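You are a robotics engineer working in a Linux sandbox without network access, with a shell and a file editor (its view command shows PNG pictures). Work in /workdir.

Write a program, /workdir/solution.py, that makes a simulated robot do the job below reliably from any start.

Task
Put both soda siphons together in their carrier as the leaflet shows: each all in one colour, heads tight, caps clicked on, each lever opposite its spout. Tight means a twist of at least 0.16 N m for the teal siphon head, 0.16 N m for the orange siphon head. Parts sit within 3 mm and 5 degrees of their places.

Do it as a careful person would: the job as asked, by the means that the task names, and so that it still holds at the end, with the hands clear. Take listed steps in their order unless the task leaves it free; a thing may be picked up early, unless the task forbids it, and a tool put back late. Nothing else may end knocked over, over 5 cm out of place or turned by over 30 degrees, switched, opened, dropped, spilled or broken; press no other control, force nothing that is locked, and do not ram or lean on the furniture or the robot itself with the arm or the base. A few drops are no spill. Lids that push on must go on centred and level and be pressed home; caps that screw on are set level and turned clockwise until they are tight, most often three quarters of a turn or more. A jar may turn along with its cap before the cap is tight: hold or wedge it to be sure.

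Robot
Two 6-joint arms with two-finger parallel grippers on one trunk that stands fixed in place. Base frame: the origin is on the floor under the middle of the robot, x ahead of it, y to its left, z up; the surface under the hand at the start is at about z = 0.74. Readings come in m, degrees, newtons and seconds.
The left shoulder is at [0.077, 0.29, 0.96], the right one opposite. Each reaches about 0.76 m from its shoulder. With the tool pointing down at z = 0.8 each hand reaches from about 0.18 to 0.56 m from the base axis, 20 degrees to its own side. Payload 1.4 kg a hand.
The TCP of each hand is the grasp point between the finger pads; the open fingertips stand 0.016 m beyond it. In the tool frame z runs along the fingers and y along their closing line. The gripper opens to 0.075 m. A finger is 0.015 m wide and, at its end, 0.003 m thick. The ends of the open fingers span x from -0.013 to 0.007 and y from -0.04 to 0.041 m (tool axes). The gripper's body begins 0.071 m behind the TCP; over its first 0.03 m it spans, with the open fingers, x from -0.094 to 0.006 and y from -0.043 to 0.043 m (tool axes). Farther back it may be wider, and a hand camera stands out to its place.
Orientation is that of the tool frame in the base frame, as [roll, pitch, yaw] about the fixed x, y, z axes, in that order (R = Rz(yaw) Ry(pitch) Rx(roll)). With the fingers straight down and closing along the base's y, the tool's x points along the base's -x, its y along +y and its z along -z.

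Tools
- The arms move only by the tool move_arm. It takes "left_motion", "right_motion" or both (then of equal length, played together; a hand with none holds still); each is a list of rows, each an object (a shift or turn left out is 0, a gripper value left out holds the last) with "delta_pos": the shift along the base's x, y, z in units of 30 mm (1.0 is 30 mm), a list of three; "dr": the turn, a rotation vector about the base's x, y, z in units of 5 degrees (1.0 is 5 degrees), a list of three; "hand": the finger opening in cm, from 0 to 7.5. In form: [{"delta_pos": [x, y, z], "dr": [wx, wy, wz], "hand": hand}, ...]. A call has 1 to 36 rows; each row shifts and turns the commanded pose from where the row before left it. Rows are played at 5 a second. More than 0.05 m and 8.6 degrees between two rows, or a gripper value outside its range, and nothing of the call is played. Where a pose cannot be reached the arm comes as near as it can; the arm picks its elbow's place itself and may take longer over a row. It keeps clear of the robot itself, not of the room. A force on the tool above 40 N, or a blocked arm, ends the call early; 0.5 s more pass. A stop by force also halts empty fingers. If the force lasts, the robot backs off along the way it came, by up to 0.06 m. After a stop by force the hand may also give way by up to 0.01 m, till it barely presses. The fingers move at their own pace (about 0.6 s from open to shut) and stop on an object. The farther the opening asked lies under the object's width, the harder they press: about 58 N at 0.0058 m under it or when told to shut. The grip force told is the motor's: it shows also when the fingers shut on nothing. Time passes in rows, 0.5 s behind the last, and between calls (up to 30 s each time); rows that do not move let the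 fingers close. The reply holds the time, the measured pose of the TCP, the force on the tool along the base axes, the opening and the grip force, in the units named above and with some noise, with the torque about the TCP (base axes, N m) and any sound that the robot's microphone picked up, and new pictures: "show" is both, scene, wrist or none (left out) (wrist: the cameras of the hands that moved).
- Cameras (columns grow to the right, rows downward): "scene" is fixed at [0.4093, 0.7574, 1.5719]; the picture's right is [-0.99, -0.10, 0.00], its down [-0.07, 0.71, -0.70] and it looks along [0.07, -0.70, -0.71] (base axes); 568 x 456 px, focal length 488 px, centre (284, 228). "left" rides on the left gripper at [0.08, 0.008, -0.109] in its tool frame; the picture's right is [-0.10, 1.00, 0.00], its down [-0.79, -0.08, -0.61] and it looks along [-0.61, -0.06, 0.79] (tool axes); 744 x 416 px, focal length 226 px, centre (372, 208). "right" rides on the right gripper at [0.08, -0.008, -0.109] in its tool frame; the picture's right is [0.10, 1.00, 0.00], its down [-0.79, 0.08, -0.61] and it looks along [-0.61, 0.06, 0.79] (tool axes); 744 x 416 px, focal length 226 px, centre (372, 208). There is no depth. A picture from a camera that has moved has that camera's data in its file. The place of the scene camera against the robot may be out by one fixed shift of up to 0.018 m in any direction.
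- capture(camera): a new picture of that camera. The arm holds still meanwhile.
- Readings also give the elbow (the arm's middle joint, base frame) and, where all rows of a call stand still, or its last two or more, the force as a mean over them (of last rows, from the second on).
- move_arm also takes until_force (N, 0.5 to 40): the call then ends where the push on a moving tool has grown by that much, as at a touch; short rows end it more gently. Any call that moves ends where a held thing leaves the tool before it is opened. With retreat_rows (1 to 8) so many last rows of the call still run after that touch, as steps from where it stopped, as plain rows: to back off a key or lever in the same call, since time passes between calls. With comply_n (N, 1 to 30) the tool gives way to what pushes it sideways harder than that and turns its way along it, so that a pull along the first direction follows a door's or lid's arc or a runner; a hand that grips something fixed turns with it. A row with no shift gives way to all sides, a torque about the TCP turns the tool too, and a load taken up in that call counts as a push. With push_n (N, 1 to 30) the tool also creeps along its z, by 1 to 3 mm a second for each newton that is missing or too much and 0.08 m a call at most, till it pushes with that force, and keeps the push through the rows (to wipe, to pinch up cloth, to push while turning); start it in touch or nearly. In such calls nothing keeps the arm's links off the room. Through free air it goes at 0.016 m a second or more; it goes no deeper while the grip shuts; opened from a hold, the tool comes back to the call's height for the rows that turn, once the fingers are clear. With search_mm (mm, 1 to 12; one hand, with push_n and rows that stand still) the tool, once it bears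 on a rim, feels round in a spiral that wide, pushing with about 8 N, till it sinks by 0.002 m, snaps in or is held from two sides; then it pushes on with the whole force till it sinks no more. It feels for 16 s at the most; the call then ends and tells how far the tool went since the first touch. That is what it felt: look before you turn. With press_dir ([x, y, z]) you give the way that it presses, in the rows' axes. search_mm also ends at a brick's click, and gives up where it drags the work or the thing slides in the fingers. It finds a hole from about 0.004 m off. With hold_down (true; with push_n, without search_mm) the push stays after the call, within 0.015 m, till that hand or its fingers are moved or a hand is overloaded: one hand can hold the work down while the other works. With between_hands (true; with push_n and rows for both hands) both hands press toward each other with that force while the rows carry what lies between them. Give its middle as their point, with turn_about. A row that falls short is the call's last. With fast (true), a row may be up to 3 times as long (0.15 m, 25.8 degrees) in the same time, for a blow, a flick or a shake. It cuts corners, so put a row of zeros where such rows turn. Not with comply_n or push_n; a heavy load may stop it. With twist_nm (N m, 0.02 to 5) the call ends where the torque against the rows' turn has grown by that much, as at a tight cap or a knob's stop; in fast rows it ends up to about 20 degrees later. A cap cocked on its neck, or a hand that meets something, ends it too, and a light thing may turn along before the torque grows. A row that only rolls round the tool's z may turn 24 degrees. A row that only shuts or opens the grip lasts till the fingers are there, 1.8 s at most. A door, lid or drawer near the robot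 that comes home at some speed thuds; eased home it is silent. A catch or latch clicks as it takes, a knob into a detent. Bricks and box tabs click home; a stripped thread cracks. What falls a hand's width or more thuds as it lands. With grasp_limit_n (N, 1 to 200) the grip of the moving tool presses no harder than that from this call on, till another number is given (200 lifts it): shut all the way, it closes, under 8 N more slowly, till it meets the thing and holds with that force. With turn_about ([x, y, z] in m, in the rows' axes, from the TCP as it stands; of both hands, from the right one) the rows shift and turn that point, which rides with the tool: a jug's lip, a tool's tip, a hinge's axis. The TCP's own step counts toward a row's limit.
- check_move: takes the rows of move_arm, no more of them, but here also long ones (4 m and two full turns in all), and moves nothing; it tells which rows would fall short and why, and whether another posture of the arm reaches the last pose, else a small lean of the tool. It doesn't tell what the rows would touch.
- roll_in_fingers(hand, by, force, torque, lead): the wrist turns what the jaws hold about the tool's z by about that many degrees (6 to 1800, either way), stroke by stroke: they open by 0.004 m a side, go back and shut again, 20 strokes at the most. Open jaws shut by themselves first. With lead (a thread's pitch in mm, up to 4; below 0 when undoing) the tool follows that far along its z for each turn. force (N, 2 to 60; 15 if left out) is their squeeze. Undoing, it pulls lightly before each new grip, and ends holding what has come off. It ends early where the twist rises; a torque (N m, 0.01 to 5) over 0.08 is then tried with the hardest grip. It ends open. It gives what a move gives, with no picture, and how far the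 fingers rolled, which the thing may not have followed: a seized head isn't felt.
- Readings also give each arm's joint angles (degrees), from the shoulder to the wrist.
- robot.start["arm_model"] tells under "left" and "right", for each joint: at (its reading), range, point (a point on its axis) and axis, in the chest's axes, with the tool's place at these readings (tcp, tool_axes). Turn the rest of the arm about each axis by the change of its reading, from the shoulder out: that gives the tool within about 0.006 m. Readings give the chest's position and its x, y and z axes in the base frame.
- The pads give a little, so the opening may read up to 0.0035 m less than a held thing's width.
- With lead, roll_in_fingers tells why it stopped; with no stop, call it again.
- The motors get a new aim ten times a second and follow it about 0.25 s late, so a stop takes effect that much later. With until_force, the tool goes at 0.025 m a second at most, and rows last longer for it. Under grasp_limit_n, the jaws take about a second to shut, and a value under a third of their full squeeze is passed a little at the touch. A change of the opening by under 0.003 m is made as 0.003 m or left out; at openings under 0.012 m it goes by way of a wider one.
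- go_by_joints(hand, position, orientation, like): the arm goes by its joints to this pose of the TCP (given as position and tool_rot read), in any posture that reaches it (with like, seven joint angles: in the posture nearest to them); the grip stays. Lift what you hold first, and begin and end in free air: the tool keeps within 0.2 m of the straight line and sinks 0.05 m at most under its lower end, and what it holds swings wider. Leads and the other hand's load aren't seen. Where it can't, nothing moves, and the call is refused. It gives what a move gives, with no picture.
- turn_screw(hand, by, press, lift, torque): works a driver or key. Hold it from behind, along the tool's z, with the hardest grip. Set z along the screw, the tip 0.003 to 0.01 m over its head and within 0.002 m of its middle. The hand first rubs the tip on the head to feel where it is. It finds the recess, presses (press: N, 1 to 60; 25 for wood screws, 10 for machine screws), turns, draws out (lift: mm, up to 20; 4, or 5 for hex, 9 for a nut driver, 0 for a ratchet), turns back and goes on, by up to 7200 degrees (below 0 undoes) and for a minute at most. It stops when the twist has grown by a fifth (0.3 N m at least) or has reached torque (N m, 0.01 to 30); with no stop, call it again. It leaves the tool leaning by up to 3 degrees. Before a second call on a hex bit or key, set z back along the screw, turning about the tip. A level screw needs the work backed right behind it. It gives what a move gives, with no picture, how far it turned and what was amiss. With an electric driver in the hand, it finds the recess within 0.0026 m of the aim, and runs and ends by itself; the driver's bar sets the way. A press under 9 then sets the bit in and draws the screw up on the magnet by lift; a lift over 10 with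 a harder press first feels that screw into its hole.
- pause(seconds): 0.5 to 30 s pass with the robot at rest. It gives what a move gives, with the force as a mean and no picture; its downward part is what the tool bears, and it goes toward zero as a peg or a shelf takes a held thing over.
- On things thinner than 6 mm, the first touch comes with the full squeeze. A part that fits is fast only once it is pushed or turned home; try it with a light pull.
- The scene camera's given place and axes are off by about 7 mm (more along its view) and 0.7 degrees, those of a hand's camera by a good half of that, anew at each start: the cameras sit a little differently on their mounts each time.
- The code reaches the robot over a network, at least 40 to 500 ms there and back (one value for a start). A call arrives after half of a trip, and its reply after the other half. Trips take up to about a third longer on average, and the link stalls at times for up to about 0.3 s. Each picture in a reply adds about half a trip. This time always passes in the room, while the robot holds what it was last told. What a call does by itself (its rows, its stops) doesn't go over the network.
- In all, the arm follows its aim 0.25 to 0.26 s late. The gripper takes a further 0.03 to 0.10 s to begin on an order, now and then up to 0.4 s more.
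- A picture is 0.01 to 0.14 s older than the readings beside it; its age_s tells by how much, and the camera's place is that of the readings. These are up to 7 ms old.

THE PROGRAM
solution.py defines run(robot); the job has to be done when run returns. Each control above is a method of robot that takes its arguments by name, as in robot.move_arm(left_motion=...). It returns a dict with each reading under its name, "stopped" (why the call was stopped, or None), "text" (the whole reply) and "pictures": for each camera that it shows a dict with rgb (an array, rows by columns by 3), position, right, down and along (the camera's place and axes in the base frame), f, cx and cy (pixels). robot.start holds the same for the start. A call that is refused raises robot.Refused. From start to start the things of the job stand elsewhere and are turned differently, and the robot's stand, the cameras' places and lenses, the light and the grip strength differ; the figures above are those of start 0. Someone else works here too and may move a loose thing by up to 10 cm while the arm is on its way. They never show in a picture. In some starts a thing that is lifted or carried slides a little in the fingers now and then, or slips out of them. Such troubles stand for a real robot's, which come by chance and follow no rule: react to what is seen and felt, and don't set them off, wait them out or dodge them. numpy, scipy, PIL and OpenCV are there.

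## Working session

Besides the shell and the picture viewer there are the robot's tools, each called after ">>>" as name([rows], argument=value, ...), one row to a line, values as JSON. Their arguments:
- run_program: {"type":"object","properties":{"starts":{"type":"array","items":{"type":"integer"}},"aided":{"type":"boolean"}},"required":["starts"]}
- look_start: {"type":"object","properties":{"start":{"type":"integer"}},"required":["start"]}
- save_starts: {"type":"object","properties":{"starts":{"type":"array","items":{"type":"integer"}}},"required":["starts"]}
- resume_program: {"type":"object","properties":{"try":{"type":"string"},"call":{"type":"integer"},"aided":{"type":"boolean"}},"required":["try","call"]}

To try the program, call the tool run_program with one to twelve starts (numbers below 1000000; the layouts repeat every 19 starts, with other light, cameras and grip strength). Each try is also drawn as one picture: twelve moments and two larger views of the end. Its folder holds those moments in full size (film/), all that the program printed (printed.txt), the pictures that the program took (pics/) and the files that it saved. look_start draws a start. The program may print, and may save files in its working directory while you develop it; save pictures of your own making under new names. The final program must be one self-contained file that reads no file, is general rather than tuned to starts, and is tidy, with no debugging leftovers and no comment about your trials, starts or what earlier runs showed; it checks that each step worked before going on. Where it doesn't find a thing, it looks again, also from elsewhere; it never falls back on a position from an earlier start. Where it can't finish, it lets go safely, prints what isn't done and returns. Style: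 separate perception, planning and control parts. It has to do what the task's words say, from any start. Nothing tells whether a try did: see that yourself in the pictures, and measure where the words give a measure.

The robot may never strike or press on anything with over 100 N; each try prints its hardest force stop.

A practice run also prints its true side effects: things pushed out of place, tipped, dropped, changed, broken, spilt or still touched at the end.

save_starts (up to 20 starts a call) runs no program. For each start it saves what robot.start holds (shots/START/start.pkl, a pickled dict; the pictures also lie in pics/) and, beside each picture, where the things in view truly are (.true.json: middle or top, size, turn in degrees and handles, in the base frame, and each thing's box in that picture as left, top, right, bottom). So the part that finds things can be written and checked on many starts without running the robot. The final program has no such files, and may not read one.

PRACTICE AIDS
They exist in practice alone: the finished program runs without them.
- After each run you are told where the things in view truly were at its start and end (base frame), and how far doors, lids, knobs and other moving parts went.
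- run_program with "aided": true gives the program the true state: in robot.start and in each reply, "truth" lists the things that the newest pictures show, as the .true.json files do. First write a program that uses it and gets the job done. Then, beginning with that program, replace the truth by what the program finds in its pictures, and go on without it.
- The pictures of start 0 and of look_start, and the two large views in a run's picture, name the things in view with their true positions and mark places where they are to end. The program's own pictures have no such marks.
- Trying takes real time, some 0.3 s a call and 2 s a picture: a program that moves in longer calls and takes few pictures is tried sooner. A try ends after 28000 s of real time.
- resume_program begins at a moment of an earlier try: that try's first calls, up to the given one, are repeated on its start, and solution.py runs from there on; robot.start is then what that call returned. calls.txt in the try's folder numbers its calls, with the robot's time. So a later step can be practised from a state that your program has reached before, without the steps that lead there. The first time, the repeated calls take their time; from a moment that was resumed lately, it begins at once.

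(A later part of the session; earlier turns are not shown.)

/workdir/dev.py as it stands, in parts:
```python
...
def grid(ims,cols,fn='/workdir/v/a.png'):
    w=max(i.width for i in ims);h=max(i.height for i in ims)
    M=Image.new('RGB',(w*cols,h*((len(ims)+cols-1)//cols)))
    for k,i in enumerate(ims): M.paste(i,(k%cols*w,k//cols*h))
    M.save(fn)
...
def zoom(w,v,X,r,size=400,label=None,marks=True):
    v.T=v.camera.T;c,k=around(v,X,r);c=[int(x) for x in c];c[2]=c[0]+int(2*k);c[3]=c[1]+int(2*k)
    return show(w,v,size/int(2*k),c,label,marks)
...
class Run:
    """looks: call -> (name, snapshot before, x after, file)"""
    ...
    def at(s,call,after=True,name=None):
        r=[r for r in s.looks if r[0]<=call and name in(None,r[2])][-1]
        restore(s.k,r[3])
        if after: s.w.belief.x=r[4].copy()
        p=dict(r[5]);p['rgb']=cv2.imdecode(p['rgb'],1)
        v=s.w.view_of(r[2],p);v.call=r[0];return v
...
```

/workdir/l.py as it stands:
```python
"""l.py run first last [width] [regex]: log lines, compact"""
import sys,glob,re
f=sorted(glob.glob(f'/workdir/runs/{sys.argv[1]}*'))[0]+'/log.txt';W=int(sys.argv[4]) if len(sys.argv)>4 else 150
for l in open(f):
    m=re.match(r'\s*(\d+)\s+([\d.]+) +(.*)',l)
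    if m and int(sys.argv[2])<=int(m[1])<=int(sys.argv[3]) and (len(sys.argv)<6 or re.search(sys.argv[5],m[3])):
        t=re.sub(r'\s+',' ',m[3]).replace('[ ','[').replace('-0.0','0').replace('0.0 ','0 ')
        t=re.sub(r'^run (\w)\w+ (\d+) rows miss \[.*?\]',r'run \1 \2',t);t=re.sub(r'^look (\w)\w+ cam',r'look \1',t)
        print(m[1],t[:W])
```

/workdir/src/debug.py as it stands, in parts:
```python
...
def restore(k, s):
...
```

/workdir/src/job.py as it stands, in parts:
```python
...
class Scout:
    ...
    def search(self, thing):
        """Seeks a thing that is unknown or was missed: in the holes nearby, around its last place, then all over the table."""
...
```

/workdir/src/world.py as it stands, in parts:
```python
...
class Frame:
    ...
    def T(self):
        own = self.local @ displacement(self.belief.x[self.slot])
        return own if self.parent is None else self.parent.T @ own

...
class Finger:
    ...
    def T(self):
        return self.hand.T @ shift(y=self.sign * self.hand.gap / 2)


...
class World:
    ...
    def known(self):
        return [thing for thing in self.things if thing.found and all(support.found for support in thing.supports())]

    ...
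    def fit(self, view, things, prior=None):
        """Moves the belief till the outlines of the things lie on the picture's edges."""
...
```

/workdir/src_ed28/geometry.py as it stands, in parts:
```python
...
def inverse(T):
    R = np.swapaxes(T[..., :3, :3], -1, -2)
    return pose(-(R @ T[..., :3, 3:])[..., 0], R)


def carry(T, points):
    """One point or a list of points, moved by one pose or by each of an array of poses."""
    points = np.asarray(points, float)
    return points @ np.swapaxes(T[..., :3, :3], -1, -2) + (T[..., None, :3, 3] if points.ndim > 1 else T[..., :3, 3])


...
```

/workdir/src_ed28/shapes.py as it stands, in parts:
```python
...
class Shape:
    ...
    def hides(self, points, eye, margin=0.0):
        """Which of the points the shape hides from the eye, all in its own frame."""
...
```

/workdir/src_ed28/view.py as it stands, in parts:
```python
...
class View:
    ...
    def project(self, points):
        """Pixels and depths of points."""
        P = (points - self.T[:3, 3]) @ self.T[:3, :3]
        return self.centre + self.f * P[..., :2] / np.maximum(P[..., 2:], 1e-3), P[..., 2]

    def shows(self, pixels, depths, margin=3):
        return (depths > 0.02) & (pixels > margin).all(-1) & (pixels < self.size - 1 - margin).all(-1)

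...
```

```bash
cd /workdir && cat > t102.py <<'EOF'
exec(open('/workdir/dev.py').read())
r=Run('039_start31');last=None
for l in r.looks:
    restore(r.k,l[3]);s=[(t.parent and t.parent.name,t.found,t.missed) for t in r.w.tubes]
    if s!=last: print(l[0],s,[t.middle for t in r.w.tubes])
    last=s
for c in (160,176,180,222,300,311,400,414,461):
    for cc in range(c,0,-1):
        tr=r.calls[cc][4].get('truth')
        if tr and any('dip' in t['name'] for t in tr): print(cc,[(t['centre'],t['tilt']) for t in tr if 'dip' in t['name']]);break
EOF
python3 t102.py; python3 l.py 039_start31 149 200 170 | grep -v "^[0-9]* \(trial\|run\|trim\)" | cut -c1-190
```

```text
1 [(None, False, False), (None, False, False)] [array([0.  , 0.  , 0.07]), array([0.  , 0.  , 0.07])]
2 [('brown stand', True, False), ('brown stand', True, False)] [array([ 0.5 , -0.14,  0.82]), array([ 0.47, -0.2 ,  0.82])]
198 [('left hand', True, False), ('brown stand', True, np.False_)] [array([ 0.51, -0.14,  0.89]), array([ 0.48, -0.2 ,  0.82])]
282 [('left hand', True, True), ('brown stand', True, np.False_)] [array([0.3 , 0.04, 0.69]), array([ 0.48, -0.2 ,  0.82])]
298 [('left hand', True, False), ('brown stand', True, np.False_)] [array([0.61, 0.06, 0.87]), array([ 0.48, -0.2 ,  0.82])]
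300 [('left hand', True, True), ('brown stand', True, np.False_)] [array([0.61, 0.06, 0.87]), array([ 0.48, -0.2 ,  0.82])]
302 [('left hand', True, False), ('brown stand', True, np.False_)] [array([0.61, 0.06, 0.87]), array([ 0.48, -0.2 ,  0.82])]
304 [('left hand', True, True), ('brown stand', True, np.False_)] [array([0.61, 0.06, 0.87]), array([ 0.48, -0.2 ,  0.82])]
414 [('left hand', True, False), ('left hand', True, False)] [array([ 0.52, -0.25,  0.91]), array([ 0.49, -0.2 ,  0.89])]
428 [('left hand', True, True), ('left hand', True, False)] [array([0.82, 0.03, 0.85]), array([0.78, 0.08, 0.83])]
447 [('left hand', True, False), ('left hand', True, False)] [array([0.82, 0.03, 0.89]), array([0.78, 0.08, 0.87])]
458 [('left hand', True, False), (None, True, False)] [array([0.34, 0.28, 0.72]), array([0.3 , 0.29, 0.75])]
461 [('left hand', True, True), (None, True, False)] [array([0.34, 0.29, 0.72]), array([0.3 , 0.29, 0.75])]
160 [([0.506, -0.145, 0.819], 0), ([0.482, -0.205, 0.819], 0)]
175 [([0.506, -0.145, 0.819], 0), ([0.482, -0.205, 0.819], 0)]
175 [([0.506, -0.145, 0.819], 0), ([0.482, -0.205, 0.819], 0)]
222 [([0.603, 0.071, 0.904], 5), ([0.482, -0.205, 0.819], 0)]
300 [([0.461, 0.168, 0.746], 88)]
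311 [([0.461, 0.168, 0.746], 88), ([0.482, -0.205, 0.819], 0)]
400 [([0.461, 0.168, 0.746], 88), ([0.482, -0.205, 0.819], 0)]
414 [([0.461, 0.168, 0.746], 88), ([0.481, -0.204, 0.888], 1)]
461 [([0.461, 0.168, 0.746], 88), ([0.301, 0.287, 0.746], 88)]
149 look s 0.1mm 0.00deg wcarrier:194/99 tbottle:80/99 obottle:39/99 bstand:50/99 ocap:34/99 rseal:39/99 rseal:34/99 bpin:30/99
149 DROPPED brass pin
149 TRUTH brass valve pin [0.647, 0.033, 0.801] yaw 75.0 tilt 0 [0.785, 0.817] {}
149 TRUTH brass valve pin [0.44, 0.241, 0.756] yaw -8.0 tilt 0 [0.74, 0.772] {}
149 STEP action
149 search brass pin
150 look s 0.1mm 0.00deg wcarrier:194/99 tbottle:80/99 obottle:42/99 bstand:50/99 ocap:34/99 rseal:39/99 rseal:34/99 bpin:30/99
151 look l 1.7mm 0.13deg obottle:344/99^1.7 thead:94/96^1.8 ohead:167/99^1.7
152 look r 1.0mm 0.14deg wcarrier:48/96^1.2 bstand:63/99^1.5 wtube:168/99^1.4 wtube:158/98^1.4 thead:145/98^1.5 ohead:123/98^1.8 tcap:56/99^1.7
152 find brass pin [] None
152 watch left
153 watching True from [-149.52 165.14 114.82]
154 look l 0.6mm 0.06deg obottle:207/99 thead:60/95 ohead:174/99
154 find brass pin [] None
154 watch left
155 watching True from [-181.96 132.42 111.06]
156 look l 0.1mm 0.06deg obottle:231/99 bstand:120/99 wtube:202/99 wtube:189/99 thead:107/98 ohead:120/99 tcap:60/99
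156 find brass pin [] None
156 watch left
156 watching True from [-181.93 132.5 111.12]
157 look l 0.0mm 0.00deg obottle:231/99 bstand:120/99 wtube:202/99 wtube:189/99 thead:107/98 ohead:120/99 tcap:58/99
157 find brass pin ['0.15/85', '0.14/85', '0.13/85', '0.12/85'] [0.67 -0. 0.75]
157 watch right
158 watching True from [-157.34 -177.52 194.34]
159 look r 1.4mm 0.05deg wcarrier:360/97^1.7 tbottle:121/99^1.6 obottle:196/99^1.6 wtube:180/99^1.5 ocap:136/99^1.5 rseal:164/99^1.5 bpin:54/99^1.6
159 find brass pin [] None
161 look l 0.2mm 0.09deg wcarrier:532/99 tbottle:191/99 obottle:162/99 bstand:120/99 wtube:230/99 thead:107/99 ohead:119/99 rseal:69/99
161 find brass pin [] None
163 look l 0.9mm 0.09deg wcarrier:415/96^1.1 tbottle:191/98^1.0 obottle:164/99^1.1 bstand:157/99^1.2 ohead:110/99^1.4 ocap:104/99^1.0 rseal:70/99
163 find brass pin [] None
165 look l 0.6mm 0.10deg wcarrier:81/97^1.2 tbottle:44/99^1.1 rseal:74/99 bpin:58/98
165 find brass pin ['0.14/85', '0.13/85', '0.12/180', '0.12/85', '0.11/0'] [0.72 08 0.75]
165 watch right
166 watching True from [-266.14 -56.28 221.93]
167 look r 0.6mm 0.14deg wcarrier:611/98^1.3 tbottle:316/98^1.3 obottle:223/98^1.1 wtube:64/99 thead:208/99^1.2 ohead:331/97^1.0 rseal:110/99^1.5
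167 find brass pin [] None
167 park left
170 look r 0.9mm 0.24deg wcarrier:326/97^1.9 tbottle:172/98^2.0 obottle:197/99^1.7 bstand:214/99^1.2 wtube:135/98^1.2 wtube:136/99^1.1 thead:91/99^1.9 ocap:54/99^1.5 rseal:42
170 find brass pin [] None
172 look r 0.9mm 0.04deg wcarrier:255/97 obottle:109/98 bstand:197/99 wtube:112/99 wtube:128/99 thead:81/98 ohead:159/98 tcap:79/99 ocap:56/99 rseal:45/99 rseal:81/99 bpin:46
172 find brass pin [] None
174 look r 0.3mm 0.08deg wcarrier:393/97 tbottle:128/98 obottle:155/99 bstand:283/99 wtube:124/99 wtube:132/99 thead:82/99 ohead:114/98 tcap:98/99 ocap:78/88 rseal:75/99 bpin
174 find brass pin [] None
176 look r 0.2mm 0.06deg ohead:169/98
176 find brass pin [] None
178 look r 0.1mm 0.02deg tcap:72/99
178 find brass pin [] None
178 park right
181 look l 1.3mm 0.17deg wcarrier:480/99^1.1 tbottle:220/99^1.2 obottle:147/99^1.2 bstand:76/99^1.1 thead:63/96^1.3 ocap:57/99^1.0 rseal:39/99^1.1
181 find brass pin ['0.47/85', '0.47/0', '0.47/0', '0.44/85', '0.42/180', '0.42/180', '0.41/85', '0.41/85'] [0.67 0.01 0.75]
181 look_closer [0.65 0.04 0.8 ] [0. 0. 1.]
181 watch left
182 watching True from [-173.62 124.22 106.43]
183 look l 0.4mm 0.12deg wcarrier:334/97 tbottle:314/97 obottle:233/99 bstand:243/99^1.0 wtube:100/97 wtube:46/97^1.1 ohead:99/99^1.3 ocap:124/99
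183 watch left
184 watching True from [-187.1 136.35 195.42]
185 look l 0.4mm 0.09deg wcarrier:326/97 tbottle:311/99 obottle:230/99 bstand:307/99 wtube:176/98 wtube:168/98 thead:63/97 ohead:100/98 tcap:40/98 ocap:46/99
185 find brass pin ['0.43/0', '0.43/180', '0.38/0', '0.37/180'] [0.65 0.04 0.79]
185 closer True [0.65 0.04 0.8 ] [0. 0. 1.]
185 TRUTH brass valve pin [0.647, 0.033, 0.801] yaw 75.0 tilt 0 [0.785, 0.817] {}
185 TRUTH brass valve pin [0.44, 0.241, 0.756] yaw -8.0 tilt 0 [0.74, 0.772] {}
185 AT [0.65 0.04 0.8 ] [0. 0. 1.]
185 take_anyhow brass pin
185 rake brass pin at [0.65 0.04 0.8 ] [1. -0. 0.]
185 take white tube left lean 52 at [0.51 -0.14 0.75] q [-43. 48. 69. 11. -7. -2.]
189 look l 0.4mm 0.08deg bstand:34/99 wtube:190/99 wtube:247/98 thead:64/99 ohead:152/99 tcap:96/99
191 look l 1.0mm 0.16deg wcarrier:40/99^1.2 obottle:122/99^1.2 bstand:252/99^1.4 wtube:340/99^1.4 wtube:248/99^1.4 thead:294/99^1.4 ohead:136/99^1.6 tcap:90/99^1.4
196 fingers (0, 20) 16.7
198 look l 1.0mm 0.08deg bstand:64/99^1.1 wtube:366/99 wtube:265/98^1.1 thead:100/99 ohead:146/99^1.1 tcap:92/99^1.1
```

```bash
cd /workdir && cat t98.py; grep -l "left the tool" runs/*/log.txt | wc -l; for f in $(grep -l "left the tool" runs/*/log.txt); do awk -v f=$f '/STEP/{step=$0; sub(/.*STEP /,"",step)} /take |set_down|line_up|enter|push_home|rake/{ph=$3} /TEXT.*left the tool/{s=$0; sub(/.*stopped in /,"",s); print substr(f,6,14), $1, step, "|", ph, "|", substr(s,1,22)}' $f; done
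```

```text
import glob,re
for d in sorted(glob.glob('runs/0[23][0-9]_start*')):
    try: L=open(d+'/log.txt').read().split('\n')
    except: continue
    part=None
    for i,l in enumerate(L):
        m=re.search(r' take (\w+ \w+) (\w+) lean (\d+) at \[(.*?)\]',l)
        if m: part=m.group(1);at=m.group(4);mk='take_anyhow' in L[i-1];ti=i
        if 'TEXT' in l and 'left the tool' in l:
            nxt=next((x[12:].strip()[:90] for x in L[i+1:] if ' take ' in x or 'nowhere' in x or 'shows True' in x),'')
            ctx=[x[12:].split()[0] for x in L[ti+1:i]][-4:]
            print(d[5:],l.split()[0],part,'MK' if mk else '',at,'|',re.search(r'row \d+',l).group(0),'thud' in l,ctx,'->',nxt)
24
017_start0/log 269  |  | row 1 (left hand): the
026_start21/lo 208 fit red seal | enter | row 2 (right hand): th
026_start29/lo 74 fit orange bottle | take | row 7 (right hand): th
026_start29/lo 126 fit red seal | take | row 17 (left hand): th
026_start31/lo 438 fit orange head | take | row 8 (right hand): th
027_start48/lo 728 fit orange head | take | row 9 (right hand): th
029_start38/lo 33 fit teal bottle | take | row 7 (left hand): the
029_start44/lo 416 fit orange head | take | row 6 (right hand): th
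029_start49/lo 755 fit orange cap | set_down | row 1 (right hand): th
029_start52/lo 772 fit orange cap | take | row 1 (right hand): th
029_start54/lo 182 fit white tube | take | row 8 (left hand): the
032_start32/lo 36 move | take | row 8 (right hand): th
032_start71/lo 50 move | take | row 7 (right hand): th
032_start71/lo 78 move | take | row 8 (right hand): th
033_start109/l 903 fit orange cap | take | row 1 (right hand): th
034_start200/l 113 fit red seal | take | row 8 (left hand): the
034_start203/l 120 fit red seal | take | row 14 (left hand): th
034_start206/l 301 fit teal head | take | row 7 (right hand): th
034_start208/l 214 fit red seal | take | row 9 (right hand): th
036_start211/l 121 action | take | row 8 (right hand): th
037_start393/l 73 fit orange bottle | take | row 8 (left hand): the
037_start395/l 166 fit red seal | take | row 23 (right hand): t
037_start396/l 41 fit teal bottle | take | row 7 (left hand): the
037_start396/l 99 fit orange bottle | take | row 6 (left hand): the
037_start396/l 174 fit red seal | take | row 9 (left hand): the
037_start397/l 36 fit teal bottle | take | row 6 (left hand): the
037_start397/l 294 fit teal head | take | row 7 (right hand): th
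039_start23/lo 202 action | set_down | row 28 (left hand): th
039_start23/lo 246 drop | take | row 6 (left hand): the
039_start31/lo 41 fit teal bottle | take | row 4 (left hand): the
```

```bash
cd /workdir && cat src/view.py | sed -n 1,110p; cat v.py
```

```text
# ======================================================================================
# Perception: pictures
# ======================================================================================

GREYS = ('white', 'steel')
# The hues and the saturations of the coloured materials: lowest, highest, and how softly each range ends.
TINTS = {'teal': ((160, 198, 8), (0.3, 9, 0.15)), 'red': ((-10, 12, 4), (0.33, 9, 0.15)),
         'orange': ((12, 28, 4), (0.55, 9, 0.12)), 'brown': ((15, 28, 4), (0.28, 0.6, 0.1)),
         'wood': ((27, 62, 4), (0.2, 0.68, 0.1)), 'brass': ((29, 55, 4), (0.35, 9, 0.15))}


def band(x, low, high, soft):
    return np.clip(np.minimum(x - low, high - x) / soft + 0.5, 0, 1)


def sample(image, pixels):
    pixels = pixels.astype(np.float32)
    return cv2.remap(image, pixels[..., 0], pixels[..., 1], cv2.INTER_LINEAR, borderMode=cv2.BORDER_REPLICATE).astype(np.float32)


def grey_balance(picture):
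    """The colour cast of a camera."""
    rgb = cv2.GaussianBlur(np.asarray(picture['rgb'], np.float32), (0, 0), 0.7)
    top, low = rgb.max(2), rgb.min(2)
    greys = np.vstack([rgb[(top - low < 0.3 * top) & (top > 100) & (top < 245)], np.ones(3)])
    return np.median(greys / greys.mean(1, keepdims=True), 0).astype(np.float32)


def camera_pose(picture):
    axes = np.column_stack([picture[name] for name in ('right', 'down', 'along')])
    return pose(picture['position'], Rotation.from_matrix(axes).as_matrix())


class View:
    """One picture, with masks from 0 to 255 for how much its pixels look like each material, and its camera's pose T."""

    def __init__(self, name, picture, camera, balance):
        self.name, self.camera, self.T, self.robot_cover = name, camera, camera.T, None
        self.f, self.centre = picture['f'], np.array([picture['cx'], picture['cy']]) - 0.5
        self.rgb = np.asarray(picture['rgb'], np.uint8)
        self.size = np.array(self.rgb.shape[1::-1])
        smooth = cv2.GaussianBlur(self.rgb.astype(np.float32), (0, 0), 0.7) / balance
        hue, sat, val = cv2.split(cv2.cvtColor(smooth, cv2.COLOR_RGB2HSV))
        hue = (hue + 60) % 360 - 60
        warm_hue = hue - np.clip(val - 140, 0, 130) * 0.07  # warm colours turn yellow where they are bright
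        masks, tinged = {}, 0.45 * band(sat * val, 7, 999, 4)  # in glare or deep shade, little but the hue is left
        for colour, (hues, (low, high, soft)) in TINTS.items():
            full = np.maximum(band(sat, low, high, soft) * band(sat * val, 12, 999, 8), tinged * band(sat, max(0.11, low / 3), high, 0.05))
            masks[colour] = band(hue if colour in ('teal', 'red') else warm_hue, *hues) * full
        masks['steel'] = band(sat, -1, 0.25, 0.1) * band(val, 0, 999, 30)
        masks['white'] = masks['steel'] * band(val, np.percentile(val[::4, ::4], 90) / 4, 999, 30)
        masks['black'] = band(val, -99, 100, 30) * band(sat * val, -99, 16, 8)
        self.masks = {colour: (255 * mask).astype(np.uint8) for colour, mask in masks.items()}
        self.light = np.minimum(val * (sat < 0.3), 255).astype(np.uint8)

    def project(self, points):
        """Pixels and depths of points."""
        P = (points - self.T[:3, 3]) @ self.T[:3, :3]
        return self.centre + self.f * P[..., :2] / np.maximum(P[..., 2:], 1e-3), P[..., 2]

    def shows(self, pixels, depths, margin=3):
        return (depths > 0.02) & (pixels > margin).all(-1) & (pixels < self.size - 1 - margin).all(-1)

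    def at_height(self, pixel, z):
        """The point at height z that lies behind a pixel."""
        ray = self.T[:3, :3] @ np.append((pixel - self.centre) / self.f, 1)
        return self.T[:3, 3] + ray * (z - self.T[2, 3]) / min(ray[2], -1e-3)

    def paint(self, image, solids, T, corner=(0, 0), scale=1, value=255):
        """Draws the silhouettes of solids into an image that starts at the pixel `corner`."""
        for piece in (piece for solid in solids for piece in solid.pieces):
            pixels, depths = self.project(carry(T, piece))
            if (depths > 0.02).sum() > 2:
                pixels = ((pixels[depths > 0.02] + 0.5 - corner) * scale - 0.5).clip(-9999, 9999)
                cv2.fillConvexPoly(image, cv2.convexHull((pixels * 16).astype(np.int32)), value, cv2.LINE_8, 4)


class Outline:
    """Points on those edges of a shape that face a view, with their normals in the picture."""

    def __init__(self, view, shape, T, count=200):
        a, b, n1, n2 = shape.edges
        sight = unit(carry(inverse(T), view.T[:3, 3]) - (a + b) / 2)
        facing1, facing2 = (n1 * sight).sum(1), (n2 * sight).sum(1)
        rim = (facing1 > 0) != (facing2 > 0)
        edges = np.nonzero(rim | (np.minimum(facing1, facing2) > 0.15) & ((n1 * n2).sum(1) < 0.5))[0]
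        (first, z1), (last, z2) = view.project(carry(T, a[edges])), view.project(carry(T, b[edges]))
        lengths = norm(last - first, axis=1) * (view.shows(first, z1, -9) & view.shows(last, z2, -9))
        ends = np.cumsum(lengths)
        self.spacing = max(1.5, lengths.sum() / count)
        stations = np.arange(self.spacing / 2, lengths.sum(), self.spacing)
        k = np.searchsorted(ends, stations)
        t, edges = ((stations - ends[k]) / lengths[k] + 1)[:, None], edges[k]
        self.local = a[edges] * (1 - t) + b[edges] * t
        self.lifted = carry(T, self.local + 0.8 * MM * unit(n1[edges] + n2[edges]))
        self.pixels, depths = view.project(carry(T, self.local))
        self.normals = unit((last - first)[k][:, ::-1] * [1, -1])
        self.normals *= np.where(((view.project(self.lifted)[0] - self.pixels) * self.normals).sum(1) < 0, -1, 1)[:, None]
        self.rim, self.colours = rim[edges], shape.colours[edges]
        self.deep = 0.7 * np.minimum(norm(self.local[:, :2], axis=1), 0.025) * view.f / np.maximum(depths, 0.02)
        self.keep(view.shows(self.pixels, depths))

    def __len__(self):
        return len(self.local)

    def keep(self, chosen):
        for name in ('local', 'lifted', 'pixels', 'normals', 'rim', 'colours', 'deep'):
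            setattr(self, name, getattr(self, name)[chosen])

    def slopes(self, view, T):
"""v.py run scale cols call[b] ...   whole pictures;  v.py run z:thing[:i]:radius_mm[:dz] cols call..  zoom"""
exec(open('/workdir/dev.py').read())
r=Run(sys.argv[1]);ims=[]
for c in sys.argv[4:]:
    v=r.at(int(c.rstrip('bn')),'b' not in c);m='n' not in c
    if sys.argv[2][0]=='z':
        _,name,i,rad,dz,size=(sys.argv[2].split(':')+['0','400'][len(sys.argv[2].split(':'))-4:])
        t=r.thing(name.replace('_',' '),int(i));ims.append(zoom(r.w,v,carry(t.T,t.shape.middle*[0,0,1]+[0,0,float(dz)*MM]),float(rad)*MM,int(size),f'{v.call} {v.name}',m))
    else: ims.append(show(r.w,v,float(sys.argv[2]),None,f'{v.call} {v.name}',m))
grid(ims,int(sys.argv[3]))
```

```bash
cd /workdir && grep -n "SETBACK\|DROPPED" runs/039_start19/log.txt runs/039_start28/log.txt runs/039_start35/log.txt runs/039_start33/log.txt| cut -c1-150; python3 l.py 039_start19 262 311 170 | grep -v "^[0-9]* \(trial\|run\|trim\|watch\)" | cut -c1-190
```

```text
runs/039_start19/log.txt:184: 119  221.1   DROPPED brass pin
runs/039_start19/log.txt:277: 176  317.0   DROPPED red seal
runs/039_start19/log.txt:339: 198  360.3       SETBACK the red seal isn't where it was
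runs/039_start19/log.txt:399: 255  478.6   DROPPED teal head
runs/039_start19/log.txt:476: 279  531.3       SETBACK the teal head isn't where it was
runs/039_start19/log.txt:533: 292  565.9       SETBACK the teal head isn't where it was
runs/039_start19/log.txt:595: 311  607.1       SETBACK the teal head isn't where it was
runs/039_start28/log.txt:189: 115  179.7   DROPPED brass pin
runs/039_start28/log.txt:302: 169  312.7       SETBACK the brass pin isn't where it was
runs/039_start28/log.txt:332: 181  347.3       SETBACK the brass pin isn't where it was
runs/039_start28/log.txt:442: 235  477.0       SETBACK the brass pin isn't where it was
runs/039_start28/log.txt:462: 256  518.3   DROPPED red seal
runs/039_start28/log.txt:543: 300  618.1     SETBACK the red seal is nowhere to be seen
runs/039_start28/log.txt:633: 352  729.4     SETBACK the red seal is nowhere to be seen
runs/039_start28/log.txt:715: 398  834.6     SETBACK the red seal is nowhere to be seen
runs/039_start28/log.txt:732: 417  869.0   DROPPED teal head
runs/039_start35/log.txt:220: 146  247.1   DROPPED orange cap
runs/039_start35/log.txt:301: 196  339.9   DROPPED red seal
runs/039_start35/log.txt:377: 211  370.5         SETBACK no hand can get at the white tube
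runs/039_start35/log.txt:393: 214  379.4         SETBACK no hand can get at the white tube
runs/039_start35/log.txt:409: 217  385.9         SETBACK no hand can get at the white tube
runs/039_start35/log.txt:429: 236  450.7   DROPPED brass pin
runs/039_start35/log.txt:572: 309  597.6         SETBACK the brass pin is nowhere to be seen
runs/039_start35/log.txt:628: 339  660.6     SETBACK the brass pin is nowhere to be seen
runs/039_start35/log.txt:687: 371  730.9     SETBACK the brass pin is nowhere to be seen
runs/039_start33/log.txt:188: 145  232.2   DROPPED red seal
runs/039_start33/log.txt:255: 169  290.7       SETBACK stopped in row 2 (left hand): the force on the tool passed its limit at 40 N (the readings are 
runs/039_start33/log.txt:304: 217  369.4   DROPPED brass pin
runs/039_start33/log.txt:396: 259  468.2       SETBACK the brass pin isn't where it was
runs/039_start33/log.txt:467: 310  556.9   DROPPED teal cap
262 look r 1.2mm 0.09deg wtube:80/99^1.5 wtube:123/99^1.4 ohead:136/99^1.5 tcap:74/99^1.6 MISSED:brass pin
262 find teal head [] None
264 look l 1.2mm 0.12deg wcarrier:180/99^1.9 tbottle:56/99^1.8 obottle:149/99^1.8 bstand:198/99^1.9 wtube:100/97^1.8 wtube:94/99^1.8 ohead:86/99^2.2 ocap:28/99^2.0 bpin:34/99
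264 find teal head ['0.66/90', '0.66/107', '0.63/90', '0.63/107', '0.60/90', '0.59/90', '0.59/107', '0.58/107', '0.58/107', '0.57/90', '0.53/107', '0.52/90', '0.49/0', '0.44/
264 look_closer [0.7 06 0.76] [-0.56 0.8 -0.22]
266 look r 0.6mm 0.08deg wcarrier:237/99 tbottle:46/99 obottle:318/98^1.2 tcap:78/99 MISSED:brass pin
268 look r 0.7mm 0.08deg wcarrier:422/97 tbottle:218/99 obottle:442/98^1.4 tcap:102/98 MISSED:brass pin
268 find teal head ['0.64/90', '0.63/107', '0.62/107', '0.61/90', '0.59/107', '0.58/90', '0.52/107', '0.51/90', '0.49/90', '0.49/90', '0.49/107', '0.48/90', '0.48/107', '0.47
268 closer True [0.69 06 0.76] [-0.59 0.81 03]
268 TRUTH teal siphon head [0.697, 073, 0.758] yaw -94.0 tilt 102 [0.726, 0.79] {}
268 TRUTH orange siphon head [0.687, -0.354, 0.756] yaw 22.0 tilt 90 [0.727, 0.786] {}
268 AT [0.69 06 0.76] [-0.59 0.81 03]
268 take_anyhow teal head
268 take teal head right lean 91 at [0.7 09 0.76] q [15. 72. 54. 3. 17. 12.]
272 look r 0.5mm 0.06deg wcarrier:231/99 obottle:121/98 thead:394/83^1.6 tcap:27/99 MISSED:brass pin
274 look r 0.4mm 0.08deg wcarrier:392/98 obottle:63/98 thead:379/83 tcap:256/97 MISSED:brass pin
279 look r 1.0mm 0.14deg wcarrier:518/93 obottle:30/93 tcap:371/99^1.1 MISSED:teal head MISSED:brass pin
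279 SETBACK the teal head isn't where it was
279 STEP action
279 recover 
281 search teal head
282 look s 0.2mm 0.01deg wcarrier:265/98 tbottle:137/99 obottle:105/99 bstand:147/99 wtube:86/98 wtube:84/98 thead:78/96 tcap:39/99 rseal:56/99 rseal:62/99 bpin:32/98 MISSED:
283 look l 0.4mm 0.02deg wcarrier:185/98 tbottle:55/99 obottle:155/99 bstand:198/99 wtube:105/96 wtube:94/99 thead:69/96 ohead:28/99 ocap:28/99 bpin:34/98 MISSED:brass pin
284 look r 1.4mm 0.06deg wcarrier:192/99^1.3 obottle:157/99^1.4 MISSED:teal head MISSED:brass pin
284 find teal head ['0.57/107', '0.56/107', '0.54/90', '0.54/90', '0.51/107', '0.49/90', '0.48/107', '0.47/107', '0.46/107', '0.45/90', '0.44/90', '0.44/90', '0.43/90', '0.40
284 look_closer [0.7 07 0.76] [-0.53 0.85 0. ]
286 look r 0.4mm 0.07deg wcarrier:519/98 tbottle:77/99 obottle:244/99 wtube:270/99 tcap:151/99 rseal:113/99 MISSED:brass pin
288 look r 1.3mm 0.10deg wcarrier:462/99^1.8 tbottle:222/99^1.8 obottle:447/99^1.7 tcap:106/99^1.8 MISSED:brass pin
288 find teal head ['0.60/107', '0.60/90', '0.58/107', '0.56/90', '0.56/107', '0.55/90', '0.50/107', '0.50/90', '0.49/107', '0.48/107', '0.48/107', '0.47/90', '0.44/90', '0.4
288 closer True [0.7 07 0.76] [-0.53 0.85 02]
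288 TRUTH teal siphon head [0.697, 073, 0.758] yaw -94.0 tilt 102 [0.726, 0.79] {}
288 TRUTH orange siphon head [0.687, -0.354, 0.756] yaw 22.0 tilt 90 [0.727, 0.786] {}
288 AT [0.7 07 0.76] [-0.53 0.85 02]
288 take_anyhow teal head
288 take teal head right lean 91 at [0.7 -0.1 0.76] q [16. 72. 53. 2. 15. 8.]
292 look r 0.6mm 0.06deg wcarrier:267/99 obottle:265/99 tcap:136/99 MISSED:teal head MISSED:brass pin
292 SETBACK the teal head isn't where it was
292 STEP action
292 recover 
294 search teal head
295 look s 0.1mm 0.01deg wcarrier:262/98 tbottle:133/99 obottle:109/99 bstand:147/99 wtube:86/98 wtube:84/98 thead:82/95 tcap:36/99 rseal:56/99 rseal:62/99 bpin:32/98 MISSED:
296 look l 0.3mm 0.02deg wcarrier:183/98 tbottle:55/99 obottle:155/99 bstand:198/99 wtube:105/99 wtube:94/98 thead:59/94 ocap:27/98 bpin:34/98 MISSED:brass pin
297 look r 0.4mm 0.04deg wcarrier:289/99 obottle:245/99 tcap:147/99 MISSED:teal head MISSED:brass pin
297 find teal head ['0.53/107', '0.51/107', '0.50/90', '0.49/90', '0.46/107', '0.45/90', '0.43/107', '0.42/107', '0.41/107', '0.41/90', '0.41/90', '0.39/90', '0.37/107', '0.3
297 look_closer [0.69 06 0.76] [-0.54 0.81 -0.23]
299 look r 0.5mm 0.04deg wcarrier:502/99 obottle:425/98 tcap:128/99 MISSED:brass pin
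301 look r 0.5mm 0.09deg wcarrier:230/99 tbottle:271/99^1.8 obottle:353/98 tcap:123/98 rseal:92/99 MISSED:brass pin
301 find teal head ['0.59/107', '0.57/107', '0.57/90', '0.55/90', '0.54/107', '0.54/90', '0.49/90', '0.48/107', '0.47/107', '0.47/107', '0.46/107', '0.45/90', '0.44/90', '0.4
301 closer True [0.69 06 0.76] [-0.58 0.79 -0.22]
301 TRUTH teal siphon head [0.697, 073, 0.758] yaw -94.0 tilt 102 [0.726, 0.79] {}
301 TRUTH orange siphon head [0.687, -0.354, 0.756] yaw 22.0 tilt 90 [0.727, 0.786] {}
301 AT [0.69 06 0.76] [-0.58 0.79 -0.22]
301 take_anyhow teal head
301 take teal head right lean 94 at [0.7 09 0.77] q [17. 69. 60. -4. 14. 14.]
305 look r 0.3mm 0.08deg wcarrier:352/99 obottle:210/99 thead:386/97 tcap:98/99 MISSED:brass pin
307 look r 0.9mm 0.16deg wcarrier:537/97 obottle:103/99 thead:368/65 tcap:337/98 MISSED:brass pin
311 look r 0.6mm 0.11deg wcarrier:551/97 obottle:86/99 tcap:403/98 MISSED:teal head MISSED:brass pin
311 SETBACK the teal head isn't where it was
311 END 10:32:50
```

```bash
cd /workdir && python3 v.py 039_start19 z:teal_head:0:60:0:380 4 268 272 274 279 292 305 307 311
```

```text
(no output)
```

View /workdir/v/a.png

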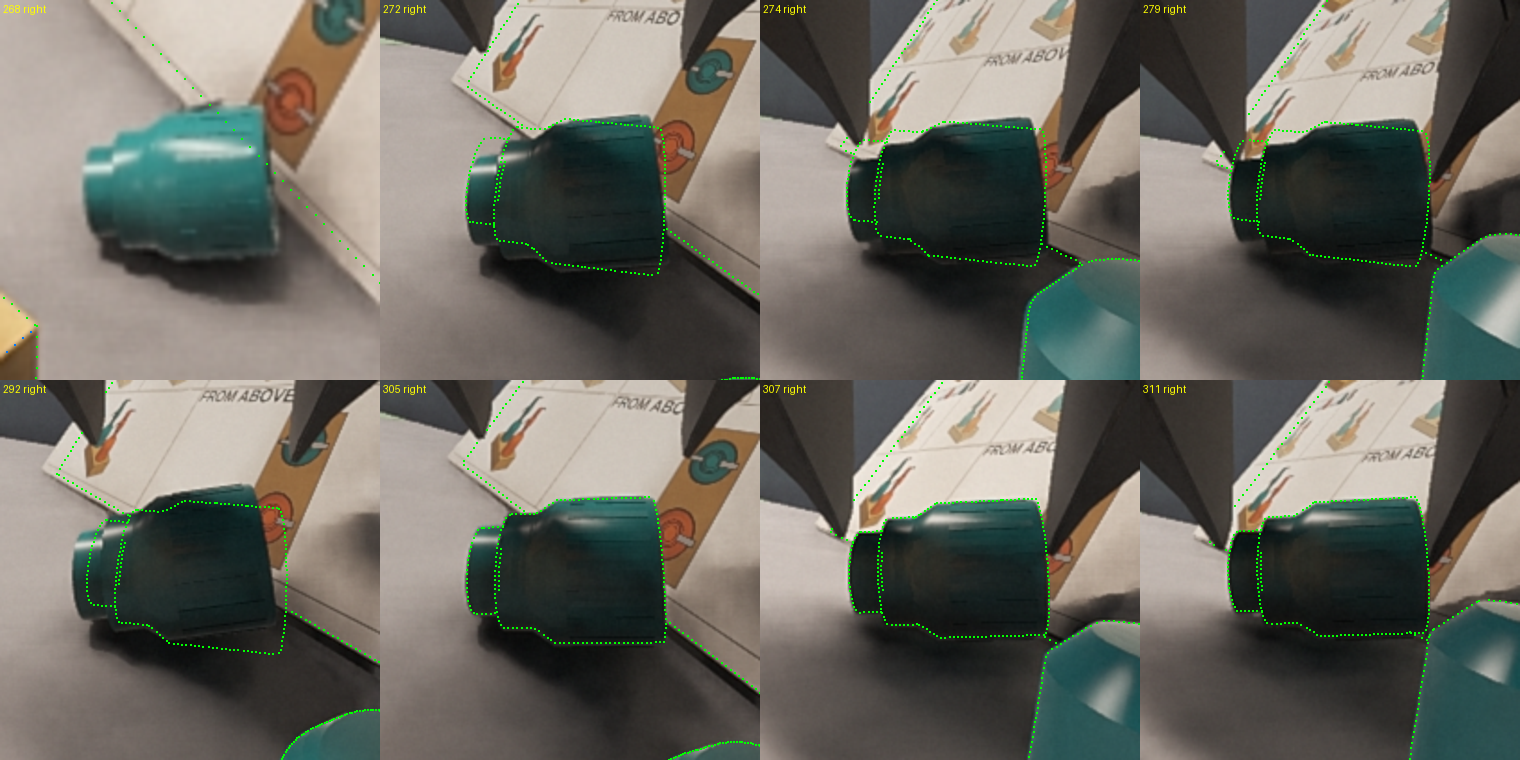

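```bash
cd /workdir && python3 l.py 039_start28 115 236 170 | grep -v "^[0-9]* \(trial\|run\|trim\|watch\)" | grep -v "find brass pin \[\]" | sed 's/[a-z]*\(carrier\|bottle\|stand\|tube\|head\|cap\|seal\):[0-9/^.]* //g' | cut -c1-170 | grep -v "look . [0-9.]*mm [0-9.]*deg *[a-z]*[:0-9/^.]*$" | head -70; python3 l.py 039_start35 196 218 170 | grep -v "^[0-9]* \(trial\|run\|trim\|watch\)" | cut -c1-170 | head -50
```

```text
115 DROPPED brass pin
115 TRUTH brass valve pin [0.555, 0.042, 0.801] yaw 86.0 tilt 0 [0.785, 0.817] {}
115 TRUTH brass valve pin [0.562, -0.145, 0.756] yaw -77.0 tilt 0 [0.74, 0.772] {}
115 STEP action
115 search brass pin
134 park left
145 park right
156 park left
161 find brass pin ['0.26/85', '0.26/85', '0.25/85', '0.25/85', '0.24/180', '0.24/0'] [0.57 0.07 0.79]
161 look_closer [0.56 0.05 0.79] [-0.31 -0.95 0.06]
165 find brass pin ['0.26/85', '0.26/85', '0.25/85', '0.25/85', '0.24/180', '0.24/0'] [0.57 0.07 0.79]
165 closer True [0.56 0.04 0.79] [-0.89 -0.44 0.1 ]
165 TRUTH brass valve pin [0.555, 0.042, 0.801] yaw 86.0 tilt 0 [0.785, 0.817] {}
165 TRUTH brass valve pin [0.562, -0.145, 0.756] yaw -77.0 tilt 0 [0.74, 0.772] {}
165 AT [0.56 0.04 0.79] [-0.89 -0.44 0.1 ]
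165 take_anyhow brass pin
165 take brass pin left lean 37 at [0.57 0.05 0.79] q [-36. 44. 106. -28. 25. 15.]
169 look l 1.0mm 0.22deg bpin:184/97^1.7 MISSED:brass pin
169 SETBACK the brass pin isn't where it was
169 STEP action
169 recover 
170 search brass pin
171 look s 0.1mm 0.00deg MISSED:brass pin
172 look l 0.1mm 0.02deg bpin:183/97 MISSED:brass pin
173 look r 0.2mm 0.06deg bpin:75/98 bpin:70/93
173 look_closer [0.56 0.04 0.79] [-0.89 -0.44 0.1 ]
177 find brass pin ['0.29/85', '0.29/85', '0.29/85', '0.28/85', '0.26/180'] [0.56 0.06 0.79]
177 closer True [0.56 0.06 0.79] [06 -1. 0.02]
177 TRUTH brass valve pin [0.555, 0.042, 0.801] yaw 86.0 tilt 0 [0.785, 0.817] {}
177 TRUTH brass valve pin [0.562, -0.145, 0.756] yaw -77.0 tilt 0 [0.74, 0.772] {}
177 AT [0.56 0.06 0.79] [06 -1. 0.02]
177 take_anyhow brass pin
177 take brass pin left lean 109 at [0.57 0.07 0.79] q [-26. 43. 110. -36. -2. -2.]
181 look l 0.8mm 0.14deg bpin:124/97^1.3 MISSED:brass pin
181 SETBACK the brass pin isn't where it was
181 STEP action
181 recover 
182 search brass pin
183 look s 0.1mm 0.01deg MISSED:brass pin
184 look l 0.2mm 0.01deg bpin:124/98 MISSED:brass pin
185 look r 0.2mm 0.03deg bpin:74/99 MISSED:brass pin
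201 park left
210 park right
221 park left
226 find brass pin ['0.24/85', '0.24/85', '0.24/85', '0.23/0', '0.23/180', '0.20/85'] [0.57 0.06 0.79]
226 look_closer [0.55 0.03 0.79] [-0.66 -0.75 0.07]
230 find brass pin ['0.27/85', '0.27/85', '0.27/85', '0.23/180', '0.23/0'] [0.57 0.06 0.79]
230 closer True [0.55 0.03 0.8 ] [0. 0. 1.]
230 TRUTH brass valve pin [0.555, 0.042, 0.801] yaw 86.0 tilt 0 [0.785, 0.817] {}
230 TRUTH brass valve pin [0.562, -0.145, 0.756] yaw -77.0 tilt 0 [0.74, 0.772] {}
230 AT [0.55 0.03 0.8 ] [0. 0. 1.]
230 take_anyhow brass pin
230 take brass pin right lean 52 at [0.55 0.03 0.79] q [43. 57. 67. 19. -42. -44.]
232 park left
235 look r 3.1mm 0.28deg bpin:150/99^3.7 MISSED:
235 SETBACK the brass pin isn't where it was
235 STEP drop
235 recover 
236 take red seal left lean 52 at [0.38 0.42 0.74] q [9. 27. 156. -51. 27. 22.]
196 look s 0.1mm 0.01deg wcarrier:287/98 tbottle:128/99 obottle:80/98 bstand:122/98 wtube:84/99 ohead:93/99 tcap:52/99 ocap:46/99 rseal:58/99 bpin:36/99 bpin:45/99
196 DROPPED red seal
196 TRUTH rubber neck seal [0.81, 041, 0.751] yaw -108.0 tilt 164 [0.739, 0.763] {}
196 TRUTH rubber neck seal [0.426, 0.068, 0.747] yaw -18.0 tilt 0 [0.74, 0.755] {}
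196 STEP action
196 search red seal
196 shows_in red seal in teal bottle
198 look l 0.7mm 0.10deg tbottle:197/98 obottle:245/99 ohead:212/99^1.0 MISSED:red seal
200 look l 0.5mm 0.17deg wcarrier:49/99^1.4 tbottle:199/99^1.2 obottle:280/99^1.4 ohead:226/98^2.2 MISSED:red seal
200 shows False
201 look s 0.1mm 0.01deg wcarrier:271/98 tbottle:119/99 obottle:98/99 bstand:122/99 wtube:75/99 ohead:93/99 tcap:52/99 ocap:46/99 rseal:58/99 bpin:46/99 bpin:45/99
202 look l 0.1mm 0.01deg wcarrier:51/99 tbottle:289/99 obottle:264/99 ohead:227/98
203 look r 0.3mm 0.06deg wcarrier:114/96 bstand:161/99 wtube:154/97 wtube:188/99 ohead:130/99
203 find red seal [] None
205 look l 1.5mm 0.20deg wcarrier:167/99^2.5 tbottle:243/99^2.3 obottle:173/99^2.6 bstand:221/99^3.1 wtube:104/99^3.1 wtube:129/98^2.9 thead:190/99^3.2 ohead:107/99^3.5 o
205 find red seal [] None
207 look l 0.4mm 0.13deg wcarrier:78/99 tbottle:217/99 obottle:187/99 bstand:96/99 wtube:162/98 wtube:192/99 ohead:181/98^1.1
207 find red seal ['0.71/180', '0.69/0', '0.60/90', '0.60/90', '0.60/90', '0.60/90', '0.59/90', '0.58/90', '0.57/90', '0.56/90', '0.56/90', '0.55/90', '0.54/90', '0.51/90
207 look_closer [0.81 02 0.75] [0. 0. 1.]
209 look r 0.2mm 0.04deg wcarrier:154/99 obottle:58/98
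211 look r 1.4mm 0.14deg wcarrier:490/98^1.8 tbottle:104/98^1.7 obottle:247/99^2.4 rseal:46/99^1.9
211 find red seal ['0.72/180', '0.69/0', '0.61/90', '0.55/90', '0.55/90', '0.55/90', '0.54/90', '0.54/90', '0.52/90', '0.50/90', '0.49/90', '0.49/90', '0.48/90', '0.45/90
211 closer True [0.81 02 0.75] [0. 0. 1.]
211 TRUTH rubber neck seal [0.81, 041, 0.751] yaw -108.0 tilt 164 [0.739, 0.763] {}
211 TRUTH rubber neck seal [0.426, 0.068, 0.747] yaw -18.0 tilt 0 [0.74, 0.755] {}
211 AT [0.81 02 0.75] [0. 0. 1.]
211 take_anyhow red seal
211 rake red seal at [0.81 02 0.75] [1. 0. 0.]
211 take_anyhow white tube
211 SETBACK no hand can get at the white tube
211 STEP action
211 recover 
212 TRUTH rubber neck seal [0.81, 041, 0.751] yaw -108.0 tilt 164 [0.739, 0.763] {}
212 TRUTH rubber neck seal [0.426, 0.068, 0.747] yaw -18.0 tilt 0 [0.74, 0.755] {}
212 AT [0.81 02 0.75] [0. 0. 1.]
212 take_anyhow red seal
212 rake red seal at [0.81 02 0.75] [1. 0. 0.]
212 search white tube
212 shows_in white tube in brown stand
214 look r 0.4mm 0.13deg wcarrier:552/98 tbottle:235/99 obottle:219/98 bstand:174/99 wtube:221/99 wtube:227/99^2.1 ohead:152/99 rseal:54/97
214 shows True
214 take_anyhow white tube
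214 SETBACK no hand can get at the white tube
214 STEP action
214 recover 
215 TRUTH rubber neck seal [0.81, 041, 0.751] yaw -108.0 tilt 164 [0.739, 0.763] {}
215 TRUTH rubber neck seal [0.426, 0.068, 0.747] yaw -18.0 tilt 0 [0.74, 0.755] {}
215 AT [0.81 02 0.75] [0. 0. 1.]
215 take_anyhow red seal
215 rake red seal at [0.81 02 0.75] [1. 0. 0.]
```

```bash
cd /workdir && cat > t103.py <<'EOF'
exec(open('/workdir/dev.py').read())
ims=[]
for name,X,first,last in (('039_start28',(0.555,0.042,0.801),116,236),('039_start23',(0.557,-0.022,0.792),380,478),('039_start26',(0.555,-0.082,0.792),260,348),('039_start35',(0.557,0.052,0.792),237,371),('039_start29',(0.553,-0.069,0.801),420,548)):
    r=Run(name);L=[]
    for l in r.looks:
        if first<=l[0]<=last:
            v=r.at(l[0]);v.T=v.camera.T;u,z=v.project(np.array(X))
            if v.shows(u,z,25) and not any(t.shape.hides(carry(inverse(t.T),np.array([X])),carry(inverse(t.T),v.T[:3,3]))[0] for t in r.w.bottles): L.append((z/v.f,l[0]))
    L.sort();print(name,len(L))
    for _,c in [L[int(i)] for i in np.linspace(0,len(L)*0.6,6)]:
        v=r.at(c);ims.append(zoom(r.w,v,X,0.045,250,f'{name[-2:]} {c} {v.name}',False))
grid(ims,6)
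EOF
python3 t103.py
```

```text
039_start28 48
039_start23 20
039_start26 6
039_start35 41
039_start29 35
```

View /workdir/v/a.png

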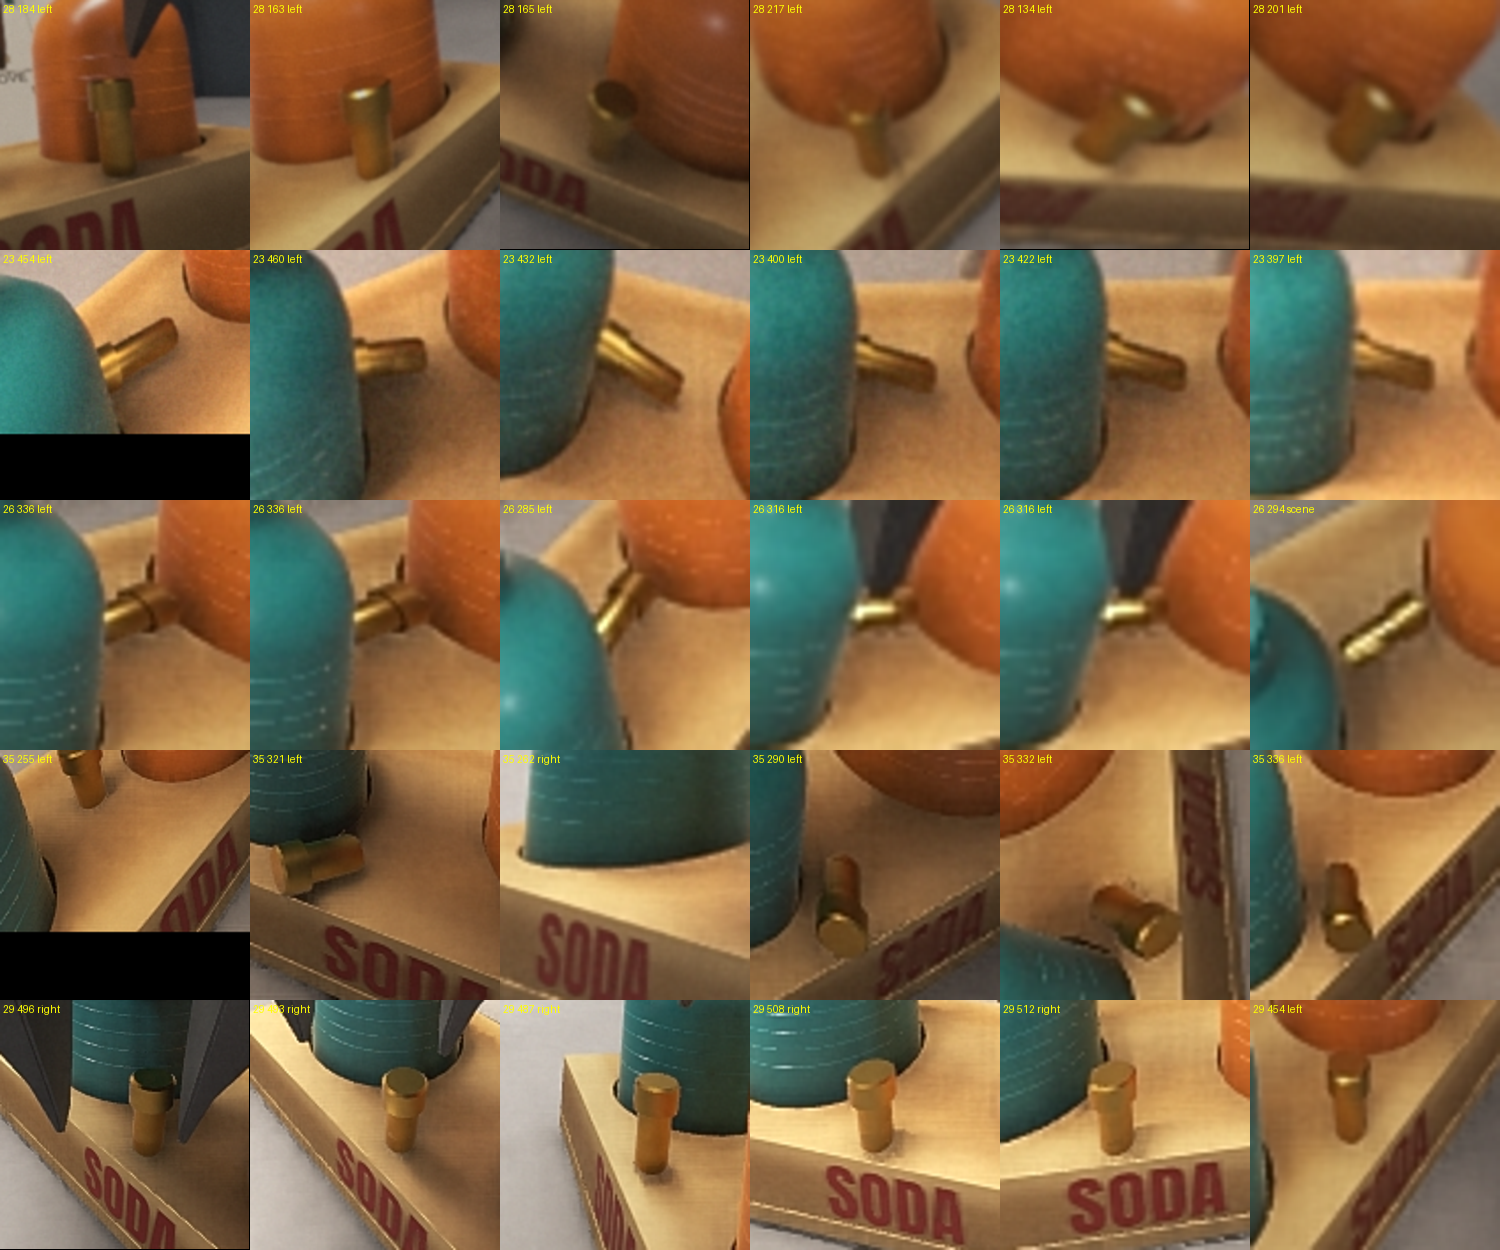

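```bash
cd /workdir && cat > t104.py <<'EOF'
exec(open('/workdir/dev.py').read())
import re
for d in sorted(glob.glob('runs/03[79]_start*'))[int(sys.argv[1])::2]:
    prev=set();todo=[]
    for l in open(d+'/log.txt'):
        if re.search(r' look (left|right|scene)',l):
            now=set(re.findall(r'MISSED:(\w+ \w+)',l))
            if now-prev: todo.append((int(l.split()[0]),now-prev))
            prev=now
    if not todo: continue
    r=Run(d[5:])
    for c,names in todo[:12]:
        v=r.at(c,False);w=r.w;was={t:t.missed for t in w.things}
        S=w.fit(v,[t for t in w.known() if t is not w.leaflet])
        for t,s in S.items():
            if t.name in names and s.telling and not s.agrees and s.edged>0.4: print(d[5:],c,v.name,t.name,t.parent and t.parent.name,f'len {s.length:.0f} col {s.coloured:.2f} edged {s.edged:.2f}',flush=True)
EOF
(python3 t104.py 0 > a.txt &  python3 t104.py 1 > b.txt; wait); cat a.txt b.txt
```

```text
039_start19 311 right teal head None len 352 col 0.53 edged 0.42
039_start24 30 left brown stand None len 67 col 0.55 edged 0.48
037_start396 106 left red seal None len 99 col 0.50 edged 0.42
039_start23 64 right orange bottle None len 79 col 0.44 edged 0.56
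```

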